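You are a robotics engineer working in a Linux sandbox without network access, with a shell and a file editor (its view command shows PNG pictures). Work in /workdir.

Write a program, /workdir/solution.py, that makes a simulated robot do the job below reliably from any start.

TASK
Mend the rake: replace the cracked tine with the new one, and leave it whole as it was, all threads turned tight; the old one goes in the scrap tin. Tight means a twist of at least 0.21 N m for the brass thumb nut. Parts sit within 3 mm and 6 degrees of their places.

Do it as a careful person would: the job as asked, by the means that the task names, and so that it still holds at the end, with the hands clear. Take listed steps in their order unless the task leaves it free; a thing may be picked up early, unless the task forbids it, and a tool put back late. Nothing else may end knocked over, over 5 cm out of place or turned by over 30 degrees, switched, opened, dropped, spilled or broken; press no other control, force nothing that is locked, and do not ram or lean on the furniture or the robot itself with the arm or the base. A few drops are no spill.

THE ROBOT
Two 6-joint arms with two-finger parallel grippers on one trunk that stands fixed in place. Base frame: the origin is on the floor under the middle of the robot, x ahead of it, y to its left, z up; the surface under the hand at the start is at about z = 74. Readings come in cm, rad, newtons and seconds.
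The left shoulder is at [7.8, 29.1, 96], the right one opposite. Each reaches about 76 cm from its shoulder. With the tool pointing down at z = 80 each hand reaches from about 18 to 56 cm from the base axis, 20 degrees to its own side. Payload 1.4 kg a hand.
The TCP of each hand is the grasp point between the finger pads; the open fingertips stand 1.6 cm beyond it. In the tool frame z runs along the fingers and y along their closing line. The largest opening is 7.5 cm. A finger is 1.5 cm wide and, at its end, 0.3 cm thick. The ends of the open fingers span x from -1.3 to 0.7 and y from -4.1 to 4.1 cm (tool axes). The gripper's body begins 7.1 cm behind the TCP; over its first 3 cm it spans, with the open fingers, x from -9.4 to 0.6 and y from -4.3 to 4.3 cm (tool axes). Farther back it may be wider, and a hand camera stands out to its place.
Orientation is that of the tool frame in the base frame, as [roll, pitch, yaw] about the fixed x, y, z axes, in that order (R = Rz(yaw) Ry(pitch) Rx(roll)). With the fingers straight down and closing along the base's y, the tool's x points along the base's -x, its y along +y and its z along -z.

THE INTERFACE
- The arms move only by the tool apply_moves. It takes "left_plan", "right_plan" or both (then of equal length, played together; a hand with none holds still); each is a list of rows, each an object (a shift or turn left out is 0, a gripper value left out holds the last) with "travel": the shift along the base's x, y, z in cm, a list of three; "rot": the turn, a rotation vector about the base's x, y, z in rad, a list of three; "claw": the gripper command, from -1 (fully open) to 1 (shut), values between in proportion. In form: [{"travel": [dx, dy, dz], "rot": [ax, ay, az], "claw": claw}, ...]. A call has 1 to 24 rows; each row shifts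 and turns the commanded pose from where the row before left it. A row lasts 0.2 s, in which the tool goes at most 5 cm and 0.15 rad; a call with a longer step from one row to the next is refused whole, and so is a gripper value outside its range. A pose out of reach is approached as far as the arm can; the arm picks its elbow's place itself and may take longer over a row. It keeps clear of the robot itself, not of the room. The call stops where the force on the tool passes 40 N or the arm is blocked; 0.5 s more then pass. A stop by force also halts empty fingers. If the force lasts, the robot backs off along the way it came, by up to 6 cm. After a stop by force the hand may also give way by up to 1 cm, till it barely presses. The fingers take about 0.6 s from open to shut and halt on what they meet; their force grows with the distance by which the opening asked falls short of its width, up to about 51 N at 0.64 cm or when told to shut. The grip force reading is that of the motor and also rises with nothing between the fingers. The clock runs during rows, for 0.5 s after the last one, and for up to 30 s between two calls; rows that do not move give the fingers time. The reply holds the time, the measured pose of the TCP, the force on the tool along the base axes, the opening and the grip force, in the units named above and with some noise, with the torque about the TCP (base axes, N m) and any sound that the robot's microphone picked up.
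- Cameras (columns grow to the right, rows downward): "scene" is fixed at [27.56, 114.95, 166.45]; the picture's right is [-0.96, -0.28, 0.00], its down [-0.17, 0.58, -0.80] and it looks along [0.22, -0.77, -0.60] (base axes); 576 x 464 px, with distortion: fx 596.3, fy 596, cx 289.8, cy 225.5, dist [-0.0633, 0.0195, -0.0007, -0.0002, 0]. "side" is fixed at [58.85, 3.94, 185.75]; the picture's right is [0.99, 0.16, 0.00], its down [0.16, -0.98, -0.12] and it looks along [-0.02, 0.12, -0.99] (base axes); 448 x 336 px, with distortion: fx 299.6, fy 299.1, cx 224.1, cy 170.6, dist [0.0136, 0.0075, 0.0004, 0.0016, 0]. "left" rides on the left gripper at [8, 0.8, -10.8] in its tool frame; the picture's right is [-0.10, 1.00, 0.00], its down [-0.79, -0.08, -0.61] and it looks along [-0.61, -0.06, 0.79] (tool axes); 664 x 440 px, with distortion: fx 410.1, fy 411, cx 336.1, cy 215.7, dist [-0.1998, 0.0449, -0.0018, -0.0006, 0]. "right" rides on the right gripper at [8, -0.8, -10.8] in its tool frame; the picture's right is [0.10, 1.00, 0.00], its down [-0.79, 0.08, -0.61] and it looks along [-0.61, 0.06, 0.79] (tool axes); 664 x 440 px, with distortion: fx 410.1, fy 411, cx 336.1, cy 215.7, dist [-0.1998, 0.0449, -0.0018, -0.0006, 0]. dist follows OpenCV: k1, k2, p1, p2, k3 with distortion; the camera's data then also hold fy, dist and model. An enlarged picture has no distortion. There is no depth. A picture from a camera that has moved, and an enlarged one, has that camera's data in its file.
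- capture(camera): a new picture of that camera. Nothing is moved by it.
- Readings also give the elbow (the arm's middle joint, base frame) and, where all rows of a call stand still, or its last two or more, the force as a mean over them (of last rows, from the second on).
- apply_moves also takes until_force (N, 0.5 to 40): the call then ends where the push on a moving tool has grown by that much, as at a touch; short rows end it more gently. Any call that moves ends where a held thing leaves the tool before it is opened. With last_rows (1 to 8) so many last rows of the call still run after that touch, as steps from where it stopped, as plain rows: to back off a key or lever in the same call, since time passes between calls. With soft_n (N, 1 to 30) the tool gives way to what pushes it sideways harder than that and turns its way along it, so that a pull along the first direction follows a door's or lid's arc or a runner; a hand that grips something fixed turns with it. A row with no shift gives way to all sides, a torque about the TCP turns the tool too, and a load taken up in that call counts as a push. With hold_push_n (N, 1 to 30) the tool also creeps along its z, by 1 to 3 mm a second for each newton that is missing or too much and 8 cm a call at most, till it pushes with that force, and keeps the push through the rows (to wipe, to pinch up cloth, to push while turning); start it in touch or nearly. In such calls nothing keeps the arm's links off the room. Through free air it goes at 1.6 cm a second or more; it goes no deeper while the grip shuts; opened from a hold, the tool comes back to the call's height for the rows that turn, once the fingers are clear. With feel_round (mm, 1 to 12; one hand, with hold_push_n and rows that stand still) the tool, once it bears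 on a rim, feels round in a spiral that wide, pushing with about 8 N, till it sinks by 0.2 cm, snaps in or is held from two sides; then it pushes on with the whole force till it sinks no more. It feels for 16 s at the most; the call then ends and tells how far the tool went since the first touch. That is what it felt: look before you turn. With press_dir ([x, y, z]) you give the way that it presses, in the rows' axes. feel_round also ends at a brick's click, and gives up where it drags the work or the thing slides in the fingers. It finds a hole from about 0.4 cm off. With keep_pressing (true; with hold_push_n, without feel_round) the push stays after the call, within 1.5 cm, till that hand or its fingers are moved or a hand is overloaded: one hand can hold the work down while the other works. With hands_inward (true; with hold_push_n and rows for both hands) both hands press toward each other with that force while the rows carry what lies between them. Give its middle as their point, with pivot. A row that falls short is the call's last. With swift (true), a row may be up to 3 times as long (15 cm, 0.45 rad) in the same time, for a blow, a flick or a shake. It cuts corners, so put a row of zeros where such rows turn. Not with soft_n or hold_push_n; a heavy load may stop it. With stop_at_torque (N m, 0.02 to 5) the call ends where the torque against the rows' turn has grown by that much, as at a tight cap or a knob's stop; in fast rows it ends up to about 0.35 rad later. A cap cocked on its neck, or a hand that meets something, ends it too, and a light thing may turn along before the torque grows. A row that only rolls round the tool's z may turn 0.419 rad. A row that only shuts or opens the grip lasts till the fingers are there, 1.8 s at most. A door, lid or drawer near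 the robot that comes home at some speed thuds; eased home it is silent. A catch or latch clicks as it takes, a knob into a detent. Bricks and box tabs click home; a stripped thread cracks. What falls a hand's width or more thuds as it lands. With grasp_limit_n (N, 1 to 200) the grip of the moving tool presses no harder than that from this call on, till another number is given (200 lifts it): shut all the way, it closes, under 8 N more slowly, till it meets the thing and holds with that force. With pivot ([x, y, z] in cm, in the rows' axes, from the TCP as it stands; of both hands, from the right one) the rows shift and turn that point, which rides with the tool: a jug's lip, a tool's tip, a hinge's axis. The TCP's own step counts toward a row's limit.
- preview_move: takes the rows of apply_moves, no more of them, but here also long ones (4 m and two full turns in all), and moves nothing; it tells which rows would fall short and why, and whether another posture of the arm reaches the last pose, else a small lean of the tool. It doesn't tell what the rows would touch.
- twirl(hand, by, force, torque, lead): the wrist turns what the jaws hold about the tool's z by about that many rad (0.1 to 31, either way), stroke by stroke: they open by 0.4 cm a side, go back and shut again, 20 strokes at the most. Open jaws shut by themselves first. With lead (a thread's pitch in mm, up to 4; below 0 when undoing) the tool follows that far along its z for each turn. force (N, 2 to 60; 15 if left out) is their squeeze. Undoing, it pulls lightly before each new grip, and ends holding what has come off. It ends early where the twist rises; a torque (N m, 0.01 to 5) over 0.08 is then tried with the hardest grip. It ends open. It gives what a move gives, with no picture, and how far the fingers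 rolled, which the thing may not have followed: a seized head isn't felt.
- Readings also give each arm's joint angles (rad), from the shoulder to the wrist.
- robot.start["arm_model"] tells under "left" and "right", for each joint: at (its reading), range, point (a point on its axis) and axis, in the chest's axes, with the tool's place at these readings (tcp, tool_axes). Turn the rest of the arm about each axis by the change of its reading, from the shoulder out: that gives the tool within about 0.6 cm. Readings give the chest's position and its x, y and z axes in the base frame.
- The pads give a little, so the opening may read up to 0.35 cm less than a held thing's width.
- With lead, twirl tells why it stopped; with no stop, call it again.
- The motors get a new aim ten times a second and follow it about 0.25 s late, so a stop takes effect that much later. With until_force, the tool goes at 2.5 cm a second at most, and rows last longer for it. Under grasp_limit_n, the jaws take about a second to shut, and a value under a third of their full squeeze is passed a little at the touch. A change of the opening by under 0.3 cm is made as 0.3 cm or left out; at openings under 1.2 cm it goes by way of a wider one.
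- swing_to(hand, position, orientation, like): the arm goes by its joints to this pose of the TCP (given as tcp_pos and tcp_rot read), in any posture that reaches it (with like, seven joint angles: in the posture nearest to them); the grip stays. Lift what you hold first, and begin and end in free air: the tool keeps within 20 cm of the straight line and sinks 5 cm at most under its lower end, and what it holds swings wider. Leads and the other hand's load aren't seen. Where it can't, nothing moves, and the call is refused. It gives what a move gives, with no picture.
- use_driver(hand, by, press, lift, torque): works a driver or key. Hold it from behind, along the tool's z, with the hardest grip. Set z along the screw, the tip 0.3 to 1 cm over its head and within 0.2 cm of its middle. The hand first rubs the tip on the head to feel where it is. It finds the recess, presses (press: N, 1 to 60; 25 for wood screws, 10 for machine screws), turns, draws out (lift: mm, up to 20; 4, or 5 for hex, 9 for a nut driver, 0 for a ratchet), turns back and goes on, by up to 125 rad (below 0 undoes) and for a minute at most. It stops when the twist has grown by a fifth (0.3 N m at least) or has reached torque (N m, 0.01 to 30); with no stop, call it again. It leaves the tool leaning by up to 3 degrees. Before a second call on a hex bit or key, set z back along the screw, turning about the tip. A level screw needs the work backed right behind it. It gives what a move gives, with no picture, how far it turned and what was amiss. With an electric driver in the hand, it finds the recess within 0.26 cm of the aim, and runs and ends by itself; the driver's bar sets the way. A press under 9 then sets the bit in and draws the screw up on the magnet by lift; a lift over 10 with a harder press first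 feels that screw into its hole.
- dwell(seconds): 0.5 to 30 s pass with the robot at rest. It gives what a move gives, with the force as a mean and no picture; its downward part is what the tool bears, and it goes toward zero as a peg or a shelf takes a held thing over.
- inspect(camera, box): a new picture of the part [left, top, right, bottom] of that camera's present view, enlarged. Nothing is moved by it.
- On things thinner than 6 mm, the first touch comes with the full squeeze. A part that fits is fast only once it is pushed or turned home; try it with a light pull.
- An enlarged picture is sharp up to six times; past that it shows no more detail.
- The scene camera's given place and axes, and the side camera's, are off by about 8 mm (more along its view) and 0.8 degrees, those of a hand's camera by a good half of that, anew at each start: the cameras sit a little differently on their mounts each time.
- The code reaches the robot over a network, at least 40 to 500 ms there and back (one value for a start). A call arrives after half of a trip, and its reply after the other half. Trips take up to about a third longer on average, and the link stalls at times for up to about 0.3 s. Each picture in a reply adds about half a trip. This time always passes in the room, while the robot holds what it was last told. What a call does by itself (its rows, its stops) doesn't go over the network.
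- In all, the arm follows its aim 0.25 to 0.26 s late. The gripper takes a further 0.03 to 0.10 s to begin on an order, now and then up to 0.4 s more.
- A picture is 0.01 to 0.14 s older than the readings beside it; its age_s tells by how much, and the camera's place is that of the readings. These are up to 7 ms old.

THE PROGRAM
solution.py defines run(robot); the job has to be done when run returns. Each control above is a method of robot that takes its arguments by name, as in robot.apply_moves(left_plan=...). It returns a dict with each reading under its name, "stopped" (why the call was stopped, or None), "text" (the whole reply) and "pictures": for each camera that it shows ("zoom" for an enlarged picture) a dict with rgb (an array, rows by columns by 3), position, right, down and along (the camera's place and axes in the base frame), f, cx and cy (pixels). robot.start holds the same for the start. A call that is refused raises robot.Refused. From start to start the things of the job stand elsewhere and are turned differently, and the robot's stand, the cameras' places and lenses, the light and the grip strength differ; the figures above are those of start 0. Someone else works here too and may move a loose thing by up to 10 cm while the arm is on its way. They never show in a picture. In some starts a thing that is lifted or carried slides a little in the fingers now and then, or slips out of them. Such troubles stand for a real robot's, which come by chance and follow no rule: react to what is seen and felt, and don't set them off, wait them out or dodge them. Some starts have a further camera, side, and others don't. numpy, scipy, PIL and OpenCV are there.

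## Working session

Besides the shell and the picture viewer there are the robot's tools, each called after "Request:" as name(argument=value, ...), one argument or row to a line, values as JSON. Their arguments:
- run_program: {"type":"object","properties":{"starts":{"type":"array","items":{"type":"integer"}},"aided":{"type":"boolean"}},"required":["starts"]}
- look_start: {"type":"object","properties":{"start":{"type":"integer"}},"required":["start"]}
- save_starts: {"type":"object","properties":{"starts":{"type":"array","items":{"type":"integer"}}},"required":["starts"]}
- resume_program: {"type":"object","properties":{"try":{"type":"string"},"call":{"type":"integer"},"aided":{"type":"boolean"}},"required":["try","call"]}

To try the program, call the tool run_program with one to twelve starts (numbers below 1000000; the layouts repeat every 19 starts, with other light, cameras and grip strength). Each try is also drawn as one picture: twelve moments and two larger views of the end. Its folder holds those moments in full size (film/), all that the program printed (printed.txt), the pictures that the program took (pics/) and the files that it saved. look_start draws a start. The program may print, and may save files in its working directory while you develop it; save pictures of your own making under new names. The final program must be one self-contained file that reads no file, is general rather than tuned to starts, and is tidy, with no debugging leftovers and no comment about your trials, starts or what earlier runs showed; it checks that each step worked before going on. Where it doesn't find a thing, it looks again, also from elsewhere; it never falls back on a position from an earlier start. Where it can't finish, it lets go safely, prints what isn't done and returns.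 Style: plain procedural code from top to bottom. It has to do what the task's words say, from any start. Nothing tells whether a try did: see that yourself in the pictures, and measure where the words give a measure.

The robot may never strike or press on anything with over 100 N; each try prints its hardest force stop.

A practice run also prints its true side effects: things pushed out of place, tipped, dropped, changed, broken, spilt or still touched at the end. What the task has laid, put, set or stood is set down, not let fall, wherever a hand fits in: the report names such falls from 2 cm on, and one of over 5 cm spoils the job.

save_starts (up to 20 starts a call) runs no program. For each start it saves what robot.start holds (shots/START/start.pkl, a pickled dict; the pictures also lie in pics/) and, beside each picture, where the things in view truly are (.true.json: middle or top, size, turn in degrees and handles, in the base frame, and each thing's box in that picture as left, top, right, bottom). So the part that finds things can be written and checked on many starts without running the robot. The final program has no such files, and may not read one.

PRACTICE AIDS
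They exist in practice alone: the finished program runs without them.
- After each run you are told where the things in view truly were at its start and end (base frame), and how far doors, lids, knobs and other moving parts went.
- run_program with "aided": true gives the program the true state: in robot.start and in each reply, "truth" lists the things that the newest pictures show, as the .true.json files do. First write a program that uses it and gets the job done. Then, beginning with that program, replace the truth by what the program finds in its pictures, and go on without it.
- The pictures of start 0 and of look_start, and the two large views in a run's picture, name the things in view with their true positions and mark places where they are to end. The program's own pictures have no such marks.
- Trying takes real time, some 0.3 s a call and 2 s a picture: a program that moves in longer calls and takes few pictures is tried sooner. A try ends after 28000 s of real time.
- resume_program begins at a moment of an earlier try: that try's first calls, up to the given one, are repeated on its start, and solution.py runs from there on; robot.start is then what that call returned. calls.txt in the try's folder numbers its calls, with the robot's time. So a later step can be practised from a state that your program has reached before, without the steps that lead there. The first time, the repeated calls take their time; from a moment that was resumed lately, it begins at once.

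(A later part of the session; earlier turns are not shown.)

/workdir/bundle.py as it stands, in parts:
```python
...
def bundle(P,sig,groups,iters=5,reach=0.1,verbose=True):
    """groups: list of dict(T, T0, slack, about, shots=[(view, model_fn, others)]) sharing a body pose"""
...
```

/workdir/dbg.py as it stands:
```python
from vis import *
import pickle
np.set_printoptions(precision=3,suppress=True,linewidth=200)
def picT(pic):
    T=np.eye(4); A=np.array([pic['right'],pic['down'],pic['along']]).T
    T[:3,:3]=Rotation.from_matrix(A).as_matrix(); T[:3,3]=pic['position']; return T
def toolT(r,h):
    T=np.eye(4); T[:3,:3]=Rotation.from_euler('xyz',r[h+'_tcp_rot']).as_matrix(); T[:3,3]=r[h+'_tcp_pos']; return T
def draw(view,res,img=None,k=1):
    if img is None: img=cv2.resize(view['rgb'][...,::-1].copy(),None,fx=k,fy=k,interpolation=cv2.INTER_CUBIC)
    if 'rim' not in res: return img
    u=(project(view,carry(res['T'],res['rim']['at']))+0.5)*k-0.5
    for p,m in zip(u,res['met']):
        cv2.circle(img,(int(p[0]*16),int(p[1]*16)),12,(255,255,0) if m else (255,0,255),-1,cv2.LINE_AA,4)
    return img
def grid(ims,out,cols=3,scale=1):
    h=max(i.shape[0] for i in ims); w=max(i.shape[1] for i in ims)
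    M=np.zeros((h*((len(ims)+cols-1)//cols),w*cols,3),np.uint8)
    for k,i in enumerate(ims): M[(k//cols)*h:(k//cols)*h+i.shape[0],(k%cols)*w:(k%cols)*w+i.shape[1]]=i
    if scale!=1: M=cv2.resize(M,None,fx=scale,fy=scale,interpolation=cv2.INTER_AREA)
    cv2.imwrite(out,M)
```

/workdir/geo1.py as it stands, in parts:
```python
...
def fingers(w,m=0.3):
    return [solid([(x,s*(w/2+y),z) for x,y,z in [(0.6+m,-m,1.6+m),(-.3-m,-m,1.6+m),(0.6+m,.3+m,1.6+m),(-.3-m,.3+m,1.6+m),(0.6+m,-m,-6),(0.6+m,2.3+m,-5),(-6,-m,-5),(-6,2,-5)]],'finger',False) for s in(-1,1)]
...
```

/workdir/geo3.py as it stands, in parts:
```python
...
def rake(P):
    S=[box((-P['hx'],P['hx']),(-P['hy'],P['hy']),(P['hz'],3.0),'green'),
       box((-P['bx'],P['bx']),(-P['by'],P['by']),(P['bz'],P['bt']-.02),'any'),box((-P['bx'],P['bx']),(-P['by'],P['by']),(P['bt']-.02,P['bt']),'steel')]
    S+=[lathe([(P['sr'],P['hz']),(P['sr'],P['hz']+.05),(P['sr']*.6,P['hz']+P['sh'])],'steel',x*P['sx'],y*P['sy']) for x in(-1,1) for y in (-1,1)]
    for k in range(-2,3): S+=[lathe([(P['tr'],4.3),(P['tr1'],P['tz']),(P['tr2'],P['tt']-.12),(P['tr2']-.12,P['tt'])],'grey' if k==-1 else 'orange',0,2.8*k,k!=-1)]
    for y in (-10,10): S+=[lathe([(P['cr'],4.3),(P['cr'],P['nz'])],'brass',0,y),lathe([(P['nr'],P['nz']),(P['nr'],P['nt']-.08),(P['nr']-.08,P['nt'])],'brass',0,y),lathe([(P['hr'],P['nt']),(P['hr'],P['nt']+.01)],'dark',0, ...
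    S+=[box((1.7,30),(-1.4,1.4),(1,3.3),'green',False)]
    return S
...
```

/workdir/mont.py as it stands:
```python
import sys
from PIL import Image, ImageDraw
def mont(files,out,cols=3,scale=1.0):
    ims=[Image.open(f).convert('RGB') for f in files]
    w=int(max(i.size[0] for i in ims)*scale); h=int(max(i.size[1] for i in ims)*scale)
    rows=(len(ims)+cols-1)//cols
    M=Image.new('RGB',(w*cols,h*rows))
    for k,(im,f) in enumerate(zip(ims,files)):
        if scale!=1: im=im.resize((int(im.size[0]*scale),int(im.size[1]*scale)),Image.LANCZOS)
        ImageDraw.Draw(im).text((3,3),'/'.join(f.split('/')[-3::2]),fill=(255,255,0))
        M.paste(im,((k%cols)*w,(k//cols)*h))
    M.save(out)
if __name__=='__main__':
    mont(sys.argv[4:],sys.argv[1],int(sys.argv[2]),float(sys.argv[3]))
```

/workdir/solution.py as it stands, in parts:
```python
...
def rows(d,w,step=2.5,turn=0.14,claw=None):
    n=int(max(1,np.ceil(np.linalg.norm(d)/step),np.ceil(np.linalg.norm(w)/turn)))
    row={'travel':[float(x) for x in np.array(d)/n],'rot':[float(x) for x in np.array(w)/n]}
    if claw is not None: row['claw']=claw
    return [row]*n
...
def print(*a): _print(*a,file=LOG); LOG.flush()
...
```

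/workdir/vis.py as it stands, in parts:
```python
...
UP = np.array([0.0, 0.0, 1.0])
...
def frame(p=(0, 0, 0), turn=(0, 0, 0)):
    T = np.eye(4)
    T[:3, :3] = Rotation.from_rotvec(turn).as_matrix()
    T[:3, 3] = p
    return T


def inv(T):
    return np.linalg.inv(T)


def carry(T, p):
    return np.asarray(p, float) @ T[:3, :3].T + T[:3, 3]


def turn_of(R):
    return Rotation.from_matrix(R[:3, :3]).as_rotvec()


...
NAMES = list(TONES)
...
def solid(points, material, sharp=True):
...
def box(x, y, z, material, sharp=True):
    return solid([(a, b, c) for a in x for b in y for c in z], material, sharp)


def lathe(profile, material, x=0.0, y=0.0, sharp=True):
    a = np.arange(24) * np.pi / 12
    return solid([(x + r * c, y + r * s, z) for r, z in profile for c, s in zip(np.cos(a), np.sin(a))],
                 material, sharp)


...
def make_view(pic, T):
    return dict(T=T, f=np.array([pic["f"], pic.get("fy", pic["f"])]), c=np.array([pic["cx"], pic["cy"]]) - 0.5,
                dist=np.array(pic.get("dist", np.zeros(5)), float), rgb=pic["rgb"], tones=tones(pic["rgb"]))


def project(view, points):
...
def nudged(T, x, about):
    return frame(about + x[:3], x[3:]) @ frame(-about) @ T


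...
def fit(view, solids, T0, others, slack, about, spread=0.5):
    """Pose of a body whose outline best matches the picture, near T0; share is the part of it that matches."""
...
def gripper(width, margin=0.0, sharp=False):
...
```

```bash
cd /workdir
cat > mot.py <<'EOF'


# ---------------------------------------------------------------- the things

TINE_PLACES = [2.8 * k for k in range(-2, 3)]
STUD_PLACES = [-10.0, 10.0]


def tine_model(material, sharp=True):
    return [lathe([(0.6, 1.7), (0.58, 2.5), (0.51, 5.6), (0.28, 7.86), (0.16, 7.98)], material, sharp=sharp),
            lathe([(0.95, 1.2), (0.95, 1.7)], material, sharp=sharp),
            lathe([(0.3, 0.0), (0.45, 0.2), (0.45, 1.2)], material, sharp=sharp)]


def placed(solids, T):
    return [solid(carry(T, s["points"]), NAMES[s["material"]], s["sharp"]) for s in solids]


NUT = [lathe([(0.82, 0.0), (0.82, 0.7)], "brass"), lathe([(1.45, 0.7), (1.45, 1.62), (1.37, 1.7)], "brass"),
       lathe([(0.41, 1.7), (0.41, 1.71)], "dark")]
BAR = [box((-1.6, 1.6), (-12, 12), (0, 0.78), "any"), box((-1.6, 1.6), (-12, 12), (0.78, 0.8), "steel")]
HEAD = [box((-1.93, 1.93), (-11.97, 11.97), (1.05, 3.0), "green"),
        box((1.93, 9), (-1.4, 1.4), (1, 3.3), "green", False)] + \
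       [lathe([(0.36, 1.05), (0.36, 1.1), (0.22, 1.25)], "steel", x, y) for x in (-2.81, 2.81) for y in (-12.83, 12.83)]
TINE, OLD_TINE = tine_model("orange"), tine_model("grey", False)

# ---------------------------------------------------------------- the arms

HANDS = ("left", "right")
SIDE = {"left": 1, "right": -1}
S = {}


def call(name, **arguments):
    reply = getattr(S["robot"], name)(**arguments)
    if "left_tcp_pos" in reply:
        S["now"] = reply
    return reply


def reading(hand):
    T = frame(S["now"][hand + "_tcp_pos"])
    T[:3, :3] = Rotation.from_euler("xyz", S["now"][hand + "_tcp_rot"]).as_matrix()
    return T


def opening(hand):
    return S["now"][hand + "_grip_width"]


def tool(hand):
    """The true pose of the tool: its reading with the error that the hand's camera last showed."""
    T = reading(hand)
    return nudged(T, S["error"][hand], T[:3, 3])


def as_read(hand, T):
    return nudged(T, -S["error"][hand], T[:3, 3])


def attitude(yaw, lean):
    """Tool pointing down, then leaning by lean degrees toward the heading yaw."""
    return frame(turn=np.radians(yaw) * UP) @ frame(turn=(0, np.pi - np.radians(lean), 0))


def grasp_pose(point, yaw, lean, pad):
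    """Tool pose that has the point at pad (tool axes)."""
    return frame(point) @ attitude(yaw, lean) @ frame(-np.array(pad))


def raised(T, height):
    return frame(height * UP) @ T


def claw(width):
    return float(np.clip(1 - width / 3.75, -1, 1))


def rows_between(A, B, step=2.5, turn=0.13):
    shift, rot = B[:3, 3] - A[:3, 3], turn_of(B @ inv(A))
    n = int(max(1, np.ceil(np.linalg.norm(shift) / step), np.ceil(np.linalg.norm(rot) / turn)))
    return [{"travel": (shift / n).tolist(), "rot": (rot / n).tolist()} for _ in range(n)]


def rows_through(hand, poses, step=2.5):
    poses = [reading(hand)] + [as_read(hand, T) for T in poses]
    return [row for A, B in zip(poses, poses[1:]) for row in rows_between(A, B, step)]


def play(hand, rows, **options):
    for i in range(0, len(rows), 24):
        reply = call("apply_moves", **{hand + "_plan": rows[i:i + 24]}, **options)
        if reply["stopped"]:
            break
    return reply


def move(hand, *poses, step=2.5, **options):
    return play(hand, rows_through(hand, poses, step), **options)


def set_opening(hand, width, **options):
    return play(hand, [{"claw": claw(width)}], **options)


def miss(hand, T, point=(0, 0, 0)):
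    return carry(T, point) - carry(tool(hand), point)


def home_in(hand, T, point=(0, 0, 0), within=0.08, tries=8):
    """Creeps on till the point (tool axes) is where the pose T has it."""
    for _ in range(tries):
        shift, rot = miss(hand, T, point), turn_of(T @ inv(tool(hand)))
        if np.linalg.norm(shift) < within and np.linalg.norm(rot) < 0.015:
            return True
        goal = nudged(tool(hand), np.r_[0.7 * shift, 0.5 * rot], carry(tool(hand), point))
        move(hand, goal, step=1.0)
    return False


# ---------------------------------------------------------------- looking

def picture(hand, centre=None, zoom=1.0):
    """A view through the hand's camera, enlarged round a point if one is given."""
    if centre is None:
        pic = call("capture", camera=hand)["pictures"][hand]
    else:
        lens = dict(S["lens"][hand], T=tool(hand) @ S["camera"][hand])
        size = np.array(lens["rgb"].shape[1::-1])
        half = size / zoom / 2
        middle = np.clip(project(lens, np.array(centre)), half, size - half)
        pic = call("inspect", camera=hand, box=np.r_[middle - half, middle + half].astype(int).tolist())["pictures"]["zoom"]
    T = camera_pose(pic) @ inv(S["mount"][hand])
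    return make_view(pic, nudged(T, S["error"][hand], T[:3, 3]) @ S["camera"][hand])


def camera_pose(pic):
    T = frame(pic["position"])
    T[:3, :3] = Rotation.from_matrix(np.array([pic["right"], pic["down"], pic["along"]]).T).as_matrix()
    return T


def calibrate_camera(hand):
    """Finds where the camera really sits on the hand, from the outline of the open fingers."""
    view = picture(hand, carry(tool(hand), (0, 0, 0.8)), 1.9)
    view["T"] = S["mount"][hand]
    found = fit(view, gripper(opening(hand), sharp=True), np.eye(4), [], [0.4] * 3 + [0.005] * 3, view["T"][:3, 3], 1.2)
    S["camera"][hand] = inv(found["T"]) @ view["T"]
    note("calibrate", view, found)
    return found["share"] > 0.6


def rake_model():
    solids = list(HEAD)
    if S["bar on"]:
        solids += placed(BAR, frame(3.5 * UP))
    for y, model in S["tines"].items():
        solids += placed(model[:1 if S["bar on"] else 2], frame((0, y, 1.8)))
    for y, height in S["nuts"].items():
        solids += placed(NUT, frame((0, y, height)))
    return solids


def in_the_way(hand, view):
    T = view["T"] @ inv(S["camera"][hand])
    return [(gripper(opening(hand), 0.08), T)] + [(solids, T @ grip) for solids, grip in S["held"].get(hand, [])]


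def locate(hand, view=None, doubt=0.25):
    """Corrects the hand's pose by what its camera shows of the rake."""
    view = view or picture(hand)
    tcp = (view["T"] @ inv(S["camera"][hand]))[:3, 3]
    found = fit(view, rake_model(), S["rake"], in_the_way(hand, view), [doubt] * 3 + [doubt / 17] * 3, tcp, 2.2 * doubt)
    note("locate", view, found)
    if found["share"] > 0.6 and found["count"] > 40:
        D = S["rake"] @ inv(found["T"])
        error = S["error"][hand]
        S["error"][hand] = np.r_[error[:3] + carry(D, tcp) - tcp, turn_of(D @ frame(turn=error[3:]))]
        view["T"] = D @ view["T"]
        return view
    return None


def begin(robot):
    S.clear()
    S.update(robot=robot, now=robot.start, error={}, mount={}, camera={}, lens={}, held={})
    for hand in HANDS:
        pic = robot.start["pictures"][hand]
        S["error"][hand] = np.zeros(6)
        S["mount"][hand] = S["camera"][hand] = inv(reading(hand)) @ camera_pose(pic)
        S["lens"][hand] = make_view(pic, np.eye(4))
EOF
cat > dev.py <<'EOF'


# ---- development aids
import pickle, os
np.set_printoptions(precision=2, suppress=True, linewidth=220)
LOG = open('log.txt', 'w')
def log(*a):
    print(*a, file=LOG); LOG.flush()
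CNT = [0]
def note(tag, view, found=None):
    CNT[0] += 1
    img = view['rgb'][..., ::-1].copy()
    if found is not None and 'rim' in found:
        u = project(view, carry(found['T'], found['rim']['at']))
        for p, m in zip(u, found['met']):
            cv2.circle(img, (int(p[0]*16), int(p[1]*16)), 12, (255,255,0) if m else (255,0,255), -1, cv2.LINE_AA, 4)
    cv2.imwrite('n%03d_%s.jpg' % (CNT[0], tag.replace(' ','_')), img)
    if found is not None:
        log('  [%d %s] share %.2f n %d x' % (CNT[0], tag, found['share'], found['count']), found['x'][:3], np.degrees(found['x'][3:]).round(1))
def truth(name, near):
    T = [t for t in S.get('truth', []) if t['name'] == name]
    if not T: return None
    t = min(T, key=lambda t: np.linalg.norm(np.array(t['centre']) - near))
    return t['centre'], t['yaw'], t['tilt']
_call = call
def call(name, **k):
    r = _call(name, **k)
    S['calls'] = S.get('calls', 0) + 1
    if 'truth' in r: S['truth'] = r['truth']
    extra = [l for l in r['text'].split('\n') if 'left_tcp_pos' in r and not l.startswith(('left_','right_','chest','time_s','left joints','right joints'))]
    if extra or r['stopped']: log('   call', S['calls'], name, 'stopped:', r['stopped'], extra)
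    return r
def show(hand, tag='', *more):
    r = S['now']
    log(tag, 'c%d t%.0f' % (S.get('calls',0), r['time_s']), tool(hand)[:3,3], 'F', r[hand+'_contact_force'], 'T', r[hand+'_torque'], 'w', opening(hand), r[hand+'_finger_force'], *more)
def keep(name='state.pkl'):
    pickle.dump({k: v for k, v in S.items() if k not in ('robot',)}, open(name, 'wb'))
def aided_begin(robot):
    begin(robot); S['truth'] = robot.start['truth']
    y = [t for t in robot.start['truth'] if t['name'] == 'keeper bar'][0]['centre'][1]
    S.update({'rake': frame((49.5, y, 74)), 'bar on': True, 'tines': {y: OLD_TINE if i == 1 else TINE for i, y in enumerate(TINE_PLACES)}, 'nuts': {y: 4.3 for y in STUD_PLACES}})
    for hand in HANDS:
        move(hand, frame((33, 26*SIDE[hand], 93)) @ attitude(-15*SIDE[hand], 10))
        calibrate_camera(hand)
        locate(hand, doubt=1.0)
EOF
cat > exp.py <<'EOF'


def run(robot):
    aided_begin(robot)
    hand='right'; c=carry(S['rake'],(0,-10,5.5)); pad=(-0.2,0,0.85); lean=20
    y0,y1=5,85
    G=grasp_pose(c,y0,lean,pad)
    move(hand,raised(G,8)); locate(hand,doubt=0.5); set_opening(hand,3.9)
    move(hand,raised(G,2)); locate(hand); home_in(hand,raised(G,2),pad); show(hand,'hover',miss(hand,raised(G,2),pad))
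    move(hand,G,step=0.6); home_in(hand,G,pad); locate(hand); show(hand,'at',miss(hand,G,pad)); home_in(hand,G,pad); show(hand,'at',miss(hand,G,pad))
    for k in range(14):
        set_opening(hand,0,grasp_limit_n=30); show(hand,'shut',truth('brass thumb nut',c))
        arc=lambda a,b:[grasp_pose(c,y,lean,pad) for y in np.linspace(a,b,13)[1:]]
        if k==0:
            for T in arc(y0,y1):
                move(hand,T); show(hand,' turn',truth('brass thumb nut',c))
        else: move(hand,*arc(y0,y1))
        show(hand,'turned',miss(hand,grasp_pose(c,y1,lean,pad),pad),truth('brass thumb nut',c))
        set_opening(hand,3.8)
        move(hand,*arc(y1,y0)); 
        t=truth('brass thumb nut',c); c[2]=t[0][2]+0.35; S['nuts'][-10.0]=c[2]-74-1.2
        home_in(hand,grasp_pose(c,y0,lean,pad),pad,0.12,3)
        if k%4==0: locate(hand)
        show(hand,'back',miss(hand,grasp_pose(c,y0,lean,pad),pad),t)
    keep()
EOF
cat > mk.sh <<'EOF'
#!/bin/bash
cat vis.py mot.py dev.py exp.py > solution.py && python3 -m py_compile solution.py
EOF
chmod +x mk.sh; ./mk.sh
```

```text
(no output)
```

Request:
run_program(
  starts=[0],
  aided=true,
)

```text
start 0: the program ran to its end; ended at 172 s after 118 calls; force stops 0; side effects: none; picture: runs/006_start0/film.png
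truly, at the start (base frame, cm): tine middle [49.5, 10.6, 79.8], turned -90.0 degrees; tine middle [49.5, 7.8, 79.8], turned -90.0 degrees; tine middle [49.5, 5.0, 79.8], turned -90.0 degrees; tine middle [40.9, -12.8, 78.8], turned -108.0 degrees; tine middle [49.5, -0.6, 79.8], turned -90.0 degrees; keeper bar middle [49.5, 5.0, 77.9], turned -90.0 degrees; brass thumb nut middle [49.5, 15.0, 79.1], turned -90.0 degrees; brass thumb nut middle [49.5, -5.0, 79.1], turned -90.0 degrees; cracked tine middle [49.5, 2.2, 79.8], turned -90.0 degrees; rake scrap top [58.5, -21.0, 74.4], turned -90.0 degrees; tine block middle [38.7, -19.9, 75.0], turned -108.0 degrees; bar rest middle [48.5, 35.0, 74.7], turned -90.0 degrees; scrap tin middle [58.5, -21.0, 75.5], turned -90.0 degrees
truly, at the end (base frame, cm): tine middle [49.5, 10.6, 79.8], turned -90.0 degrees; tine middle [49.5, 7.8, 79.8], turned -90.0 degrees; tine middle [49.5, 5.0, 79.8], turned -90.0 degrees; tine middle [40.9, -12.8, 78.8], turned -108.0 degrees; tine middle [49.5, -0.6, 79.8], turned -90.0 degrees; keeper bar middle [49.5, 5.0, 77.9], turned -90.0 degrees; brass thumb nut middle [49.5, 15.0, 79.1], turned -90.0 degrees; brass thumb nut middle [49.5, -5.0, 79.5], turned -75.0 degrees; cracked tine middle [49.5, 2.2, 79.8], turned -90.0 degrees; rake scrap top [58.5, -21.0, 74.4], turned -90.0 degrees; tine block middle [38.7, -19.9, 75.0], turned -108.0 degrees; scrap tin middle [58.5, -21.0, 75.5], turned -90.0 degrees; bar rest middle [48.5, 35.0, 74.7], turned -90.0 degrees
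```

```bash
cd /workdir; d=$(ls -d runs/* | tail -1); cut -c1-220 $d/log.txt
```

```text
  [1 calibrate] share 0.90 n 142 x [-0.1  -0.23  0.34] [-0.2  0.1 -0. ]
  [2 locate] share 0.87 n 112 x [ 0.06  0.28 -0.37] [1.5 2.8 1. ]
  [3 calibrate] share 0.91 n 147 x [-0.73 -0.    0.6 ] [ 0.3 -0.1 -0.1]
  [4 locate] share 0.87 n 83 x [ 0.24  0.09 -0.18] [-0.8 -1.   0.9]
  [5 locate] share 0.93 n 265 x [-0.16  0.32  0.35] [ 0.5 -0.6  0.1]
  [6 locate] share 0.93 n 293 x [ 0.04 -0.07 -0.03] [ 0.  -0.2 -0.1]
hover c19 t18 [49.04 -5.04 82.13] F [1.1, 1.7, 0.3] T [0.0, -0.02, -0.03] w 3.91 0.0 [-0.01 -0.01  0.1 ]
  [7 locate] share 0.88 n 263 x [-0.03  0.04  0.03] [ 0. -0.  0.]
at c24 t22 [49.03 -5.07 80.18] F [0.0, -0.3, 1.3] T [-0.02, 0.04, -0.01] w 3.91 0.1 [-0.01  0.02  0.05]
at c24 t22 [49.03 -5.07 80.18] F [0.0, -0.3, 1.3] T [-0.02, 0.04, -0.01] w 3.91 0.1 [-0.01  0.02  0.05]
shut c25 t24 [49.   -5.01 80.16] F [-2.9, -0.8, 1.8] T [0.22, -0.12, 0.05] w 2.89 28.5 ([49.5, -5.0, 79.1], -90.0, 0)
 turn c26 t25 [49.19 -5.12 80.19] F [2.2, 3.5, 1.5] T [-0.18, 0.03, -0.18] w 2.89 26.8 ([49.5, -5.0, 79.1], -90.0, 0)
 turn c27 t26 [49.14 -5.15 80.19] F [1.7, 1.6, 1.2] T [-0.08, 0.05, -0.29] w 2.89 27.2 ([49.5, -5.0, 79.1], -87.0, 0)
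 turn c28 t27 [49.14 -5.15 80.17] F [1.7, 0.3, 0.3] T [0.19, 0.09, -0.11] w 2.89 27.2 ([49.5, -5.0, 79.1], -79.0, 0)
 turn c29 t28 [49.19 -5.23 80.21] F [-0.2, 1.8, 0.2] T [-0.03, -0.06, -0.12] w 2.89 27.0 ([49.5, -5.0, 79.2], -72.0, 0)
 turn c30 t29 [49.2  -5.27 80.18] F [-4.3, -1.6, -1.6] T [0.03, 0.12, -0.12] w 2.89 26.7 ([49.5, -5.0, 79.2], -66.0, 0)
 turn c31 t29 [49.21 -5.27 80.17] F [-2.8, -1.1, -0.4] T [0.15, 0.1, -0.07] w 2.89 26.6 ([49.5, -5.0, 79.2], -60.0, 0)
 turn c32 t30 [49.28 -5.31 80.18] F [-3.3, -1.5, -2.0] T [0.08, 0.19, -0.08] w 2.89 26.4 ([49.5, -5.0, 79.2], -53.0, 0)
 turn c33 t31 [49.27 -5.26 80.18] F [-1.7, -1.0, -0.8] T [0.22, 0.1, -0.11] w 2.89 27.3 ([49.5, -5.0, 79.2], -47.0, 0)
 turn c34 t32 [49.33 -5.36 80.18] F [-3.2, -1.5, -2.2] T [0.23, 0.27, -0.11] w 2.89 27.4 ([49.5, -5.0, 79.2], -39.0, 0)
 turn c35 t33 [49.38 -5.41 80.14] F [-3.4, -0.6, -2.5] T [0.0, 0.27, -0.06] w 2.89 27.0 ([49.5, -5.0, 79.2], -33.0, 0)
 turn c36 t34 [49.37 -5.42 80.18] F [0.4, 0.0, -2.5] T [0.16, 0.17, -0.11] w 2.89 27.5 ([49.5, -5.0, 79.2], -26.0, 0)
 turn c37 t34 [49.41 -5.46 80.14] F [-3.2, -0.1, -3.4] T [-0.04, 0.33, -0.09] w 2.89 27.3 ([49.5, -5.0, 79.2], -20.0, 0)
turned c37 t34 [49.41 -5.46 80.14] F [-3.2, -0.1, -3.4] T [-0.04, 0.33, -0.09] w 2.89 27.3 [ 0.05 -0.02  0.09] ([49.5, -5.0, 79.2], -20.0, 0)
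  [8 locate] share 0.88 n 262 x [-0.05  0.1   0.02] [ 0.1 -0.2  0.1]
back c43 t41 [48.96 -5.12 80.25] F [3.9, 1.7, -1.2] T [-0.01, 0.03, 0.04] w 3.88 0.0 [0.06 0.08 0.04] ([49.5, -5.0, 79.2], -20.0, 0)
shut c44 t43 [49.08 -5.02 80.24] F [-0.1, 0.6, 0.8] T [0.09, 0.05, 0.04] w 2.89 28.9 ([49.5, -5.0, 79.2], -20.0, 0)
turned c45 t46 [49.47 -5.36 80.17] F [-3.0, -1.0, 0.7] T [-0.02, -0.01, -0.09] w 2.89 29.2 [-0.02 -0.11  0.11] ([49.5, -5.0, 79.2], 61.0, 0)
back c49 t52 [48.95 -5.02 80.2 ] F [0.5, 1.2, 0.6] T [-0.01, 0.03, 0.02] w 3.8 0.1 [ 0.07 -0.02  0.08] ([49.5, -5.0, 79.2], 61.0, 0)
shut c50 t53 [48.97 -5.02 80.19] F [2.1, 1.7, 0.8] T [0.02, 0.08, 0.04] w 2.93 29.9 ([49.5, -5.0, 79.2], 61.0, 0)
turned c51 t56 [49.43 -5.33 80.18] F [4.6, 1.8, 0.2] T [0.06, 0.3, -0.11] w 2.89 29.7 [ 0.01 -0.15  0.1 ] ([49.5, -5.0, 79.2], 139.0, 0)
back c56 t63 [49.09 -5.   80.27] F [0.3, 0.1, 0.7] T [0.01, 0.0, 0.04] w 3.8 0.1 [-0.07 -0.04  0.01] ([49.5, -5.0, 79.2], 139.0, 0)
shut c57 t64 [48.92 -5.02 80.22] F [-0.1, -1.8, 0.3] T [0.18, -0.02, 0.03] w 2.85 31.2 ([49.5, -5.0, 79.2], 139.0, 0)
turned c58 t67 [49.39 -5.37 80.15] F [-11.5, -5.4, -0.7] T [0.1, -0.34, -0.09] w 2.85 30.4 [ 0.06 -0.11  0.13] ([49.5, -5.0, 79.3], -142.0, 0)
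back c62 t73 [49.04 -5.02 80.42] F [-1.7, -2.0, -0.1] T [0.02, 0.0, -0.02] w 3.91 0.1 [-0.02 -0.02 -0.04] ([49.5, -5.0, 79.3], -143.0, 0)
shut c63 t74 [49.08 -5.   80.47] F [4.4, 3.1, 2.1] T [-0.07, 0.1, 0.03] w 2.89 28.4 ([49.5, -5.0, 79.3], -143.0, 0)
turned c64 t77 [49.54 -5.44 80.37] F [-5.0, -1.3, -0.7] T [0.03, -0.02, -0.07] w 2.89 29.4 [-0.09 -0.03  0.01] ([49.5, -5.0, 79.3], -63.0, 0)
  [9 locate] share 0.90 n 275 x [ 0.02 -0.05 -0.03] [-0.1 -0.  -0.1]
back c68 t82 [49.02 -5.1  80.4 ] F [-5.8, -4.8, 0.2] T [0.07, -0.02, 0.03] w 3.8 0.1 [ 0.    0.05 -0.02] ([49.5, -5.0, 79.3], -63.0, 0)
shut c69 t83 [49.03 -5.01 80.42] F [-3.7, -1.6, -0.6] T [0.15, -0.08, 0.03] w 2.89 28.4 ([49.5, -5.0, 79.3], -63.0, 0)
turned c70 t86 [49.47 -5.43 80.33] F [-8.7, -3.7, 0.3] T [0.08, 0.13, -0.12] w 2.89 28.1 [-0.03 -0.04  0.05] ([49.5, -5.0, 79.3], 14.0, 0)
back c75 t94 [48.96 -4.92 80.31] F [-2.8, -0.9, -0.1] T [0.05, -0.01, 0.04] w 3.76 0.1 [ 0.06 -0.12  0.07] ([49.5, -5.0, 79.3], 14.0, 0)
shut c76 t95 [49.04 -4.96 80.39] F [0.7, 0.6, 1.3] T [-0.03, 0.06, -0.01] w 2.89 29.8 ([49.5, -5.0, 79.3], 14.0, 0)
turned c77 t98 [49.42 -5.19 80.4 ] F [6.9, 4.1, 1.1] T [0.01, 0.27, -0.1] w 2.89 29.3 [ 0.03 -0.28 -0.02] ([49.5, -5.0, 79.3], 94.0, 0)
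back c80 t104 [48.91 -5.06 80.36] F [-2.3, -1.8, 1.2] T [0.05, -0.04, 0.02] w 3.76 0.1 [0.11 0.02 0.02] ([49.5, -5.0, 79.3], 94.0, 0)
shut c81 t105 [48.97 -4.99 80.34] F [-3.7, -2.9, 0.3] T [0.19, -0.12, 0.01] w 2.93 29.6 ([49.5, -5.0, 79.3], 94.0, 0)
turned c82 t108 [49.46 -5.39 80.3 ] F [-3.9, -1.9, -0.7] T [-0.02, -0.08, -0.08] w 2.93 29.8 [-0.01 -0.08  0.08] ([49.5, -5.0, 79.4], 173.0, 0)
back c86 t114 [48.97 -5.05 80.46] F [-3.7, -3.0, -1.0] T [0.03, -0.01, 0.05] w 3.76 0.1 [0.05 0.01 0.02] ([49.5, -5.0, 79.4], 173.0, 0)
shut c87 t116 [49.03 -5.02 80.47] F [-1.8, -0.6, -0.7] T [0.1, -0.08, 0.05] w 2.85 29.5 ([49.5, -5.0, 79.4], 173.0, 0)
turned c88 t119 [49.45 -5.37 80.41] F [-3.5, -1.6, 0.3] T [0.08, 0.27, -0.1] w 2.85 29.3 [-0.01 -0.11  0.07] ([49.5, -5.0, 79.4], -108.0, 0)
  [10 locate] share 0.90 n 271 x [-0.02  0.03  0.01] [-0.   0.1  0.1]
back c92 t124 [49.05 -5.05 80.48] F [-2.4, -0.9, 0.8] T [0.02, 0.01, 0.02] w 3.88 0.1 [-0.03  0.    0.  ] ([49.5, -5.0, 79.4], -108.0, 0)
shut c93 t125 [49.06 -5.   80.48] F [1.0, 1.1, 0.7] T [0.0, 0.11, -0.01] w 2.89 29.3 ([49.5, -5.0, 79.4], -108.0, 0)
turned c94 t128 [49.55 -5.48 80.41] F [-9.6, -3.0, 0.2] T [-0.03, -0.07, -0.13] w 2.89 29.7 [-0.1   0.    0.07] ([49.5, -5.0, 79.4], -28.0, 0)
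back c97 t134 [49.01 -5.06 80.56] F [-7.7, -6.5, 0.5] T [0.04, -0.04, 0.05] w 3.8 0.1 [ 0.01  0.01 -0.08] ([49.5, -5.0, 79.4], -28.0, 0)
shut c98 t135 [49.11 -5.   80.69] F [0.3, -1.2, 2.0] T [-0.06, 0.06, 0.05] w 2.89 28.9 ([49.5, -5.0, 79.4], -28.0, 0)
turned c99 t138 [49.51 -5.34 80.61] F [-5.5, -3.3, 0.8] T [0.08, 0.23, -0.11] w 2.89 29.3 [-0.07 -0.14 -0.13] ([49.5, -5.0, 79.4], 50.0, 0)
back c102 t144 [49.03 -5.05 80.4 ] F [-4.2, -2.1, 0.7] T [0.01, 0.0, 0.03] w 3.8 0.0 [-0.01  0.01  0.08] ([49.5, -5.0, 79.4], 50.0, 0)
shut c103 t145 [49.16 -5.01 80.43] F [-2.5, -1.4, -0.4] T [0.04, -0.19, 0.03] w 2.85 31.2 ([49.5, -5.0, 79.4], 50.0, 0)
turned c104 t148 [49.46 -5.22 80.4 ] F [-6.0, -2.9, -1.1] T [0.09, -0.01, -0.06] w 2.85 30.9 [-0.01 -0.26  0.08] ([49.5, -5.0, 79.5], 129.0, 0)
back c108 t154 [48.95 -5.02 80.59] F [-2.3, -2.1, 0.7] T [0.02, -0.02, 0.02] w 3.88 0.1 [ 0.07 -0.02 -0.  ] ([49.5, -5.0, 79.5], 129.0, 0)
shut c109 t155 [49.01 -5.02 80.62] F [3.9, 1.7, 2.0] T [0.1, 0.1, -0.01] w 2.89 29.9 ([49.5, -5.0, 79.5], 129.0, 0)
turned c110 t158 [49.52 -5.51 80.55] F [-5.8, -2.5, -0.4] T [-0.08, 0.16, -0.15] w 2.93 29.5 [-0.08  0.03  0.03] ([49.5, -5.0, 79.5], -152.0, 0)
  [11 locate] share 0.90 n 275 x [-0.02 -0.01  0.  ] [-0.   0.1 -0.1]
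back c113 t162 [49.04 -5.06 80.58] F [-4.9, -2.9, 0.0] T [0.02, -0.03, 0.11] w 3.8 0.0 [-0.02  0.01 -0.  ] ([49.5, -5.0, 79.5], -153.0, 0)
shut c114 t164 [49.11 -4.97 80.6 ] F [-2.0, -0.3, -0.1] T [0.02, -0.02, 0.03] w 2.89 29.4 ([49.5, -5.0, 79.5], -153.0, 0)
turned c115 t167 [49.54 -5.27 80.65] F [7.3, 3.5, 0.8] T [0.07, 0.26, -0.1] w 2.89 29.5 [-0.1  -0.21 -0.07] ([49.5, -5.0, 79.5], -76.0, 0)
back c118 t172 [49.07 -5.03 80.64] F [0.2, -0.2, 0.4] T [-0.01, 0.01, 0.04] w 3.88 0.1 [-0.05 -0.02 -0.06] ([49.5, -5.0, 79.5], -75.0, 0)
```

```bash
cd /workdir
cat > exp.py <<'EOF'


def run(robot):
    aided_begin(robot)
    hand='right'; c=carry(S['rake'],(0,-10,5.5)); pad=(-0.2,0,0.85); lean=20
    y0,y1=0,100
    P=lambda y:grasp_pose(c,y,lean,pad)
    G=P(y0)
    move(hand,raised(G,8)); locate(hand,doubt=0.5); set_opening(hand,3.9)
    move(hand,raised(G,2)); locate(hand); home_in(hand,raised(G,2),pad)
    move(hand,G,step=0.6); home_in(hand,G,pad)
    lead=0.125*(y1-y0)/360
    def arc(a,b,rise):
        Ts=[raised(as_read(hand,P(y)),z) for y,z in zip(np.linspace(a,b,15),np.linspace(0,rise,15))]
        return [r for A,B in zip(Ts,Ts[1:]) for r in rows_between(A,B,turn=0.15)]
    for k in range(45):
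        play(hand,[{'claw':1.0}]+arc(y0,y1,lead),grasp_limit_n=30); c[2]+=lead
        picture(hand) if k>16 and k%2 else None
        show(hand,'turned %d'%k,miss(hand,P(y1),pad),truth('brass thumb nut',c))
        if k>=14:
            z=tool(hand)[2,3]
            play(hand,[{'travel':[0,0,0.15]}]*3+[{}]*2); show(hand,'  pull',round(tool(hand)[2,3]-z,2),truth('brass thumb nut',c))
            if tool(hand)[2,3]-z>0.3 and truth('brass thumb nut',c)[0][2]>c[2]-0.35+0.2: break
            play(hand,[{'travel':[0,0,-0.15]}]*3)
        play(hand,[{'claw':claw(3.8)}]+arc(y1,y0,0))
        home_in(hand,P(y0),pad,0.2,2)
    log('c',c)
    S['nuts'].pop(-10.0)
    note('off',picture(hand,c,2.5))
    move(hand,raised(P(y1),2)); note('off',picture(hand,c,2.5))
    move(hand,raised(P(30),2.5)); note('off',picture(hand,c,2.5))
    q=c+[-7,0,0]
    move(hand,raised(grasp_pose(q,30,lean,pad),2.5)); note('stud',picture(hand,c,3)); note('held',picture(hand,carry(tool(hand),pad),3))
    q[2]=74+1.2
    move(hand,raised(grasp_pose(q,30,lean,pad),1.0)); locate(hand); show(hand,'low',truth('brass thumb nut',q))
    for i in range(8):
        play(hand,[{'travel':[0,0,-0.2]}]+[{}]*2); picture(hand); show(hand,'down',truth('brass thumb nut',q))
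    set_opening(hand,4.5); move(hand,raised(tool(hand),3)); note('set',picture(hand,q,2.5)); show(hand,'left',truth('brass thumb nut',q))
    move(hand,grasp_pose(c+[-2,0,2],20,45,pad)); locate(hand); note('stud',picture(hand,c,5))
    keep()
EOF
./mk.sh
```

```text
(no output)
```

Request:
run_program(
  starts=[0],
  aided=true,
)

```text
start 0: the program ran to its end; ended at 266 s after 134 calls; force stops 0; side effects: none; picture: runs/007_start0/film.png
truly, at the start (base frame, cm): tine middle [49.5, 10.6, 79.8], turned -90.0 degrees; tine middle [49.5, 7.8, 79.8], turned -90.0 degrees; tine middle [49.5, 5.0, 79.8], turned -90.0 degrees; tine middle [40.9, -12.8, 78.8], turned -108.0 degrees; tine middle [49.5, -0.6, 79.8], turned -90.0 degrees; keeper bar middle [49.5, 5.0, 77.9], turned -90.0 degrees; brass thumb nut middle [49.5, 15.0, 79.1], turned -90.0 degrees; brass thumb nut middle [49.5, -5.0, 79.1], turned -90.0 degrees; cracked tine middle [49.5, 2.2, 79.8], turned -90.0 degrees; rake scrap top [58.5, -21.0, 74.4], turned -90.0 degrees; tine block middle [38.7, -19.9, 75.0], turned -108.0 degrees; bar rest middle [48.5, 35.0, 74.7], turned -90.0 degrees; scrap tin middle [58.5, -21.0, 75.5], turned -90.0 degrees
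truly, at the end (base frame, cm): tine middle [49.5, 10.6, 79.8], turned -90.0 degrees; tine middle [49.5, 7.8, 79.8], turned -90.0 degrees; tine middle [49.5, 5.0, 79.8], turned -90.0 degrees; tine middle [40.9, -12.8, 78.8], turned -108.0 degrees; tine middle [49.5, -0.6, 79.8], turned -90.0 degrees; keeper bar middle [49.5, 5.0, 77.9], turned -90.0 degrees; brass thumb nut middle [49.5, 15.0, 79.1], turned -90.0 degrees; brass thumb nut middle [42.6, -4.9, 74.8], turned -83.0 degrees; cracked tine middle [49.5, 2.2, 79.8], turned -90.0 degrees; rake scrap top [58.5, -21.0, 74.4], turned -90.0 degrees; tine block middle [38.7, -19.9, 75.0], turned -108.0 degrees; scrap tin middle [58.5, -21.0, 75.5], turned -90.0 degrees; bar rest middle [48.5, 35.0, 74.7], turned -90.0 degrees
```

```bash
cd /workdir; d=$(ls -d runs/* | tail -1); cut -c1-200 $d/log.txt | tail -n +18 | sed 's/\[49.5, -5.0,/[../' | tail -60;  python3 mont.py v/a.png 3 0.8 $d/n*_{off,stud,held,set}.jpg
```

```text
turned 10 c53 t117 [49.64 -5.48 80.34] F [-7.0, -2.9, 0.0] T [-0.06, -0.04, -0.11] w 2.85 31.3 [-0.07  0.01  0.27] ([.. 79.5], -126.0, 0)
turned 11 c57 t127 [49.57 -5.32 80.52] F [-11.2, -3.1, 1.0] T [0.02, -0.2, -0.11] w 2.89 28.6 [ 0.   -0.15  0.13] ([.. 79.5], -28.0, 0)
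turned 12 c59 t134 [49.5  -5.16 80.55] F [-10.7, -4.8, 0.1] T [0.06, -0.25, -0.06] w 2.89 29.3 [ 0.08 -0.31  0.13] ([.. 79.6], 72.0, 0)
turned 13 c61 t143 [49.65 -5.31 80.72] F [5.8, 2.8, 0.7] T [-0.01, 0.04, -0.11] w 2.85 29.4 [-0.08 -0.16 -0.  ] ([.. 79.6], 172.0, 0)
turned 14 c63 t151 [49.55 -5.26 80.52] F [-5.7, -3.2, -1.0] T [0.05, -0.04, -0.03] w 2.89 29.1 [ 0.03 -0.21  0.23] ([.. 79.6], -89.0, 0)
  pull c64 t153 [49.6  -5.35 80.57] F [-1.4, -1.5, -1.3] T [0.06, 0.08, -0.01] w 2.89 29.2 0.05 ([.. 79.6], -89.0, 0)
turned 15 c67 t162 [49.69 -5.45 80.66] F [5.9, 4.0, -0.2] T [-0.05, -0.18, -0.13] w 2.93 29.3 [-0.11 -0.01  0.13] ([.. 79.7], 10.0, 0)
  pull c68 t164 [49.63 -5.38 80.64] F [-0.4, 0.6, -1.4] T [-0.05, -0.06, -0.03] w 2.93 29.8 -0.02 ([.. 79.7], 10.0, 0)
turned 16 c71 t173 [49.63 -5.39 80.63] F [-6.8, -2.3, 0.0] T [0.06, -0.25, -0.06] w 2.89 28.4 [-0.06 -0.07  0.19] ([.. 79.7], 111.0, 0)
  pull c72 t175 [49.65 -5.41 80.68] F [0.4, 0.8, 0.1] T [-0.06, -0.12, -0.05] w 2.89 28.2 0.05 ([.. 79.7], 111.0, 0)
turned 17 c78 t186 [49.65 -5.53 80.48] F [9.5, 4.1, -0.1] T [-0.09, 0.03, -0.09] w 2.89 29.0 [-0.08  0.07  0.38] ([.. 79.7], -150.0, 0)
  pull c79 t187 [49.62 -5.55 80.45] F [2.3, 1.0, -1.7] T [-0.11, -0.02, -0.09] w 2.89 29.6 -0.03 ([.. 79.7], -150.0, 0)
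turned 18 c83 t197 [49.53 -5.28 80.88] F [2.1, 1.0, 0.8] T [-0.03, -0.1, -0.08] w 2.93 29.6 [ 0.05 -0.18  0.01] ([.. 79.8], -51.0, 0)
  pull c84 t199 [49.58 -5.38 80.9 ] F [-5.4, -1.4, -1.7] T [0.07, -0.18, -0.03] w 2.93 28.8 0.02 ([.. 79.8], -51.0, 0)
turned 19 c88 t208 [49.62 -5.44 80.84] F [-4.5, -2.1, 0.2] T [-0.06, -0.1, -0.1] w 2.89 29.3 [-0.04 -0.02  0.09] ([.. 79.8], 50.0, 0)
  pull c89 t210 [49.63 -5.45 80.88] F [-2.7, -0.9, -2.6] T [-0.01, -0.07, -0.04] w 2.89 29.3 0.04 ([.. 79.8], 50.0, 0)
turned 20 c92 t219 [49.62 -5.49 80.79] F [-6.9, -4.1, 0.4] T [-0.03, 0.15, -0.13] w 2.89 30.0 [-0.05  0.03  0.17] ([.. 79.9], 148.0, 0)
  pull c93 t220 [49.57 -5.43 80.81] F [-2.3, -0.5, -1.5] T [-0.05, 0.03, -0.09] w 2.89 29.7 0.02 ([.. 79.9], 148.0, 0)
turned 21 c97 t230 [49.58 -5.38 80.62] F [-6.1, -3.2, -1.4] T [0.03, -0.04, -0.09] w 2.93 29.9 [-0.01 -0.09  0.38] ([.. 79.9], -113.0, 0)
  pull c98 t232 [49.59 -5.37 80.66] F [-1.2, -1.4, -1.1] T [0.08, -0.21, -0.04] w 2.93 29.9 0.04 ([.. 79.9], -113.0, 0)
turned 22 c101 t241 [49.56 -5.42 80.66] F [-11.0, -4.3, 0.5] T [0.01, -0.09, -0.07] w 2.89 29.5 [ 0.01 -0.04  0.37] ([.. 79.9], -13.0, 1)
  pull c102 t242 [49.57 -5.49 80.99] F [-1.3, -0.6, -0.6] T [-0.03, -0.09, -0.06] w 2.89 29.8 0.33 ([49.4, -5.0, 80.2], -13.0, 1)
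c [49.5 -5.  80.3]
  [12 locate] share 0.81 n 29 x [ 0.04  0.09 -0.  ] [ 0.1  0.1 -0.2]
low c112 t250 [42.1  -5.35 77.46] F [-1.4, 0.3, 0.6] T [-0.07, 0.09, -0.06] w 2.89 29.7 ([42.5, -5.0, 76.6], -83.0, 1)
down c114 t251 [42.09 -5.28 77.31] F [-0.3, 0.7, -0.3] T [0.0, 0.03, 0.02] w 2.89 29.3 ([42.5, -5.0, 76.5], -83.0, 1)
down c116 t253 [42.06 -5.23 77.03] F [-0.9, -0.5, 0.3] T [-0.02, 0.03, 0.03] w 2.89 29.7 ([42.5, -5.0, 76.2], -83.0, 1)
down c118 t254 [42.07 -5.25 76.92] F [-0.1, -0.5, 0.4] T [0.01, 0.05, -0.03] w 2.89 30.2 ([42.5, -5.0, 76.1], -83.0, 1)
down c120 t256 [42.12 -5.23 76.75] F [0.4, -0.1, 0.4] T [-0.02, 0.06, 0.0] w 2.89 29.5 ([42.6, -5.0, 75.9], -83.0, 1)
down c122 t257 [42.1  -5.28 76.51] F [-2.4, -1.2, 0.2] T [0.01, -0.05, -0.01] w 2.89 29.3 ([42.5, -5.0, 75.6], -83.0, 1)
down c124 t258 [42.05 -5.28 76.25] F [0.2, 0.3, 0.4] T [-0.01, 0.0, 0.0] w 2.89 29.6 ([42.5, -5.0, 75.4], -83.0, 1)
down c126 t260 [42.04 -5.22 76.16] F [0.4, 0.8, -0.2] T [-0.02, 0.0, -0.02] w 2.89 29.3 ([42.5, -5.0, 75.3], -83.0, 1)
down c128 t261 [42.11 -5.22 75.98] F [-0.3, -0.7, 0.9] T [-0.03, 0.01, 0.01] w 2.89 29.6 ([42.6, -5.0, 75.1], -83.0, 1)
left c131 t264 [42.1  -5.24 78.32] F [-1.3, -1.8, -2.0] T [0.08, -0.05, -0.02] w 4.48 0.1 ([42.6, -4.9, 74.8], -83.0, 0)
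  [14 locate] share 0.83 n 247 x [ 0.16 -0.18  0.22] [ 0.3 -0.2 -0.9]
```

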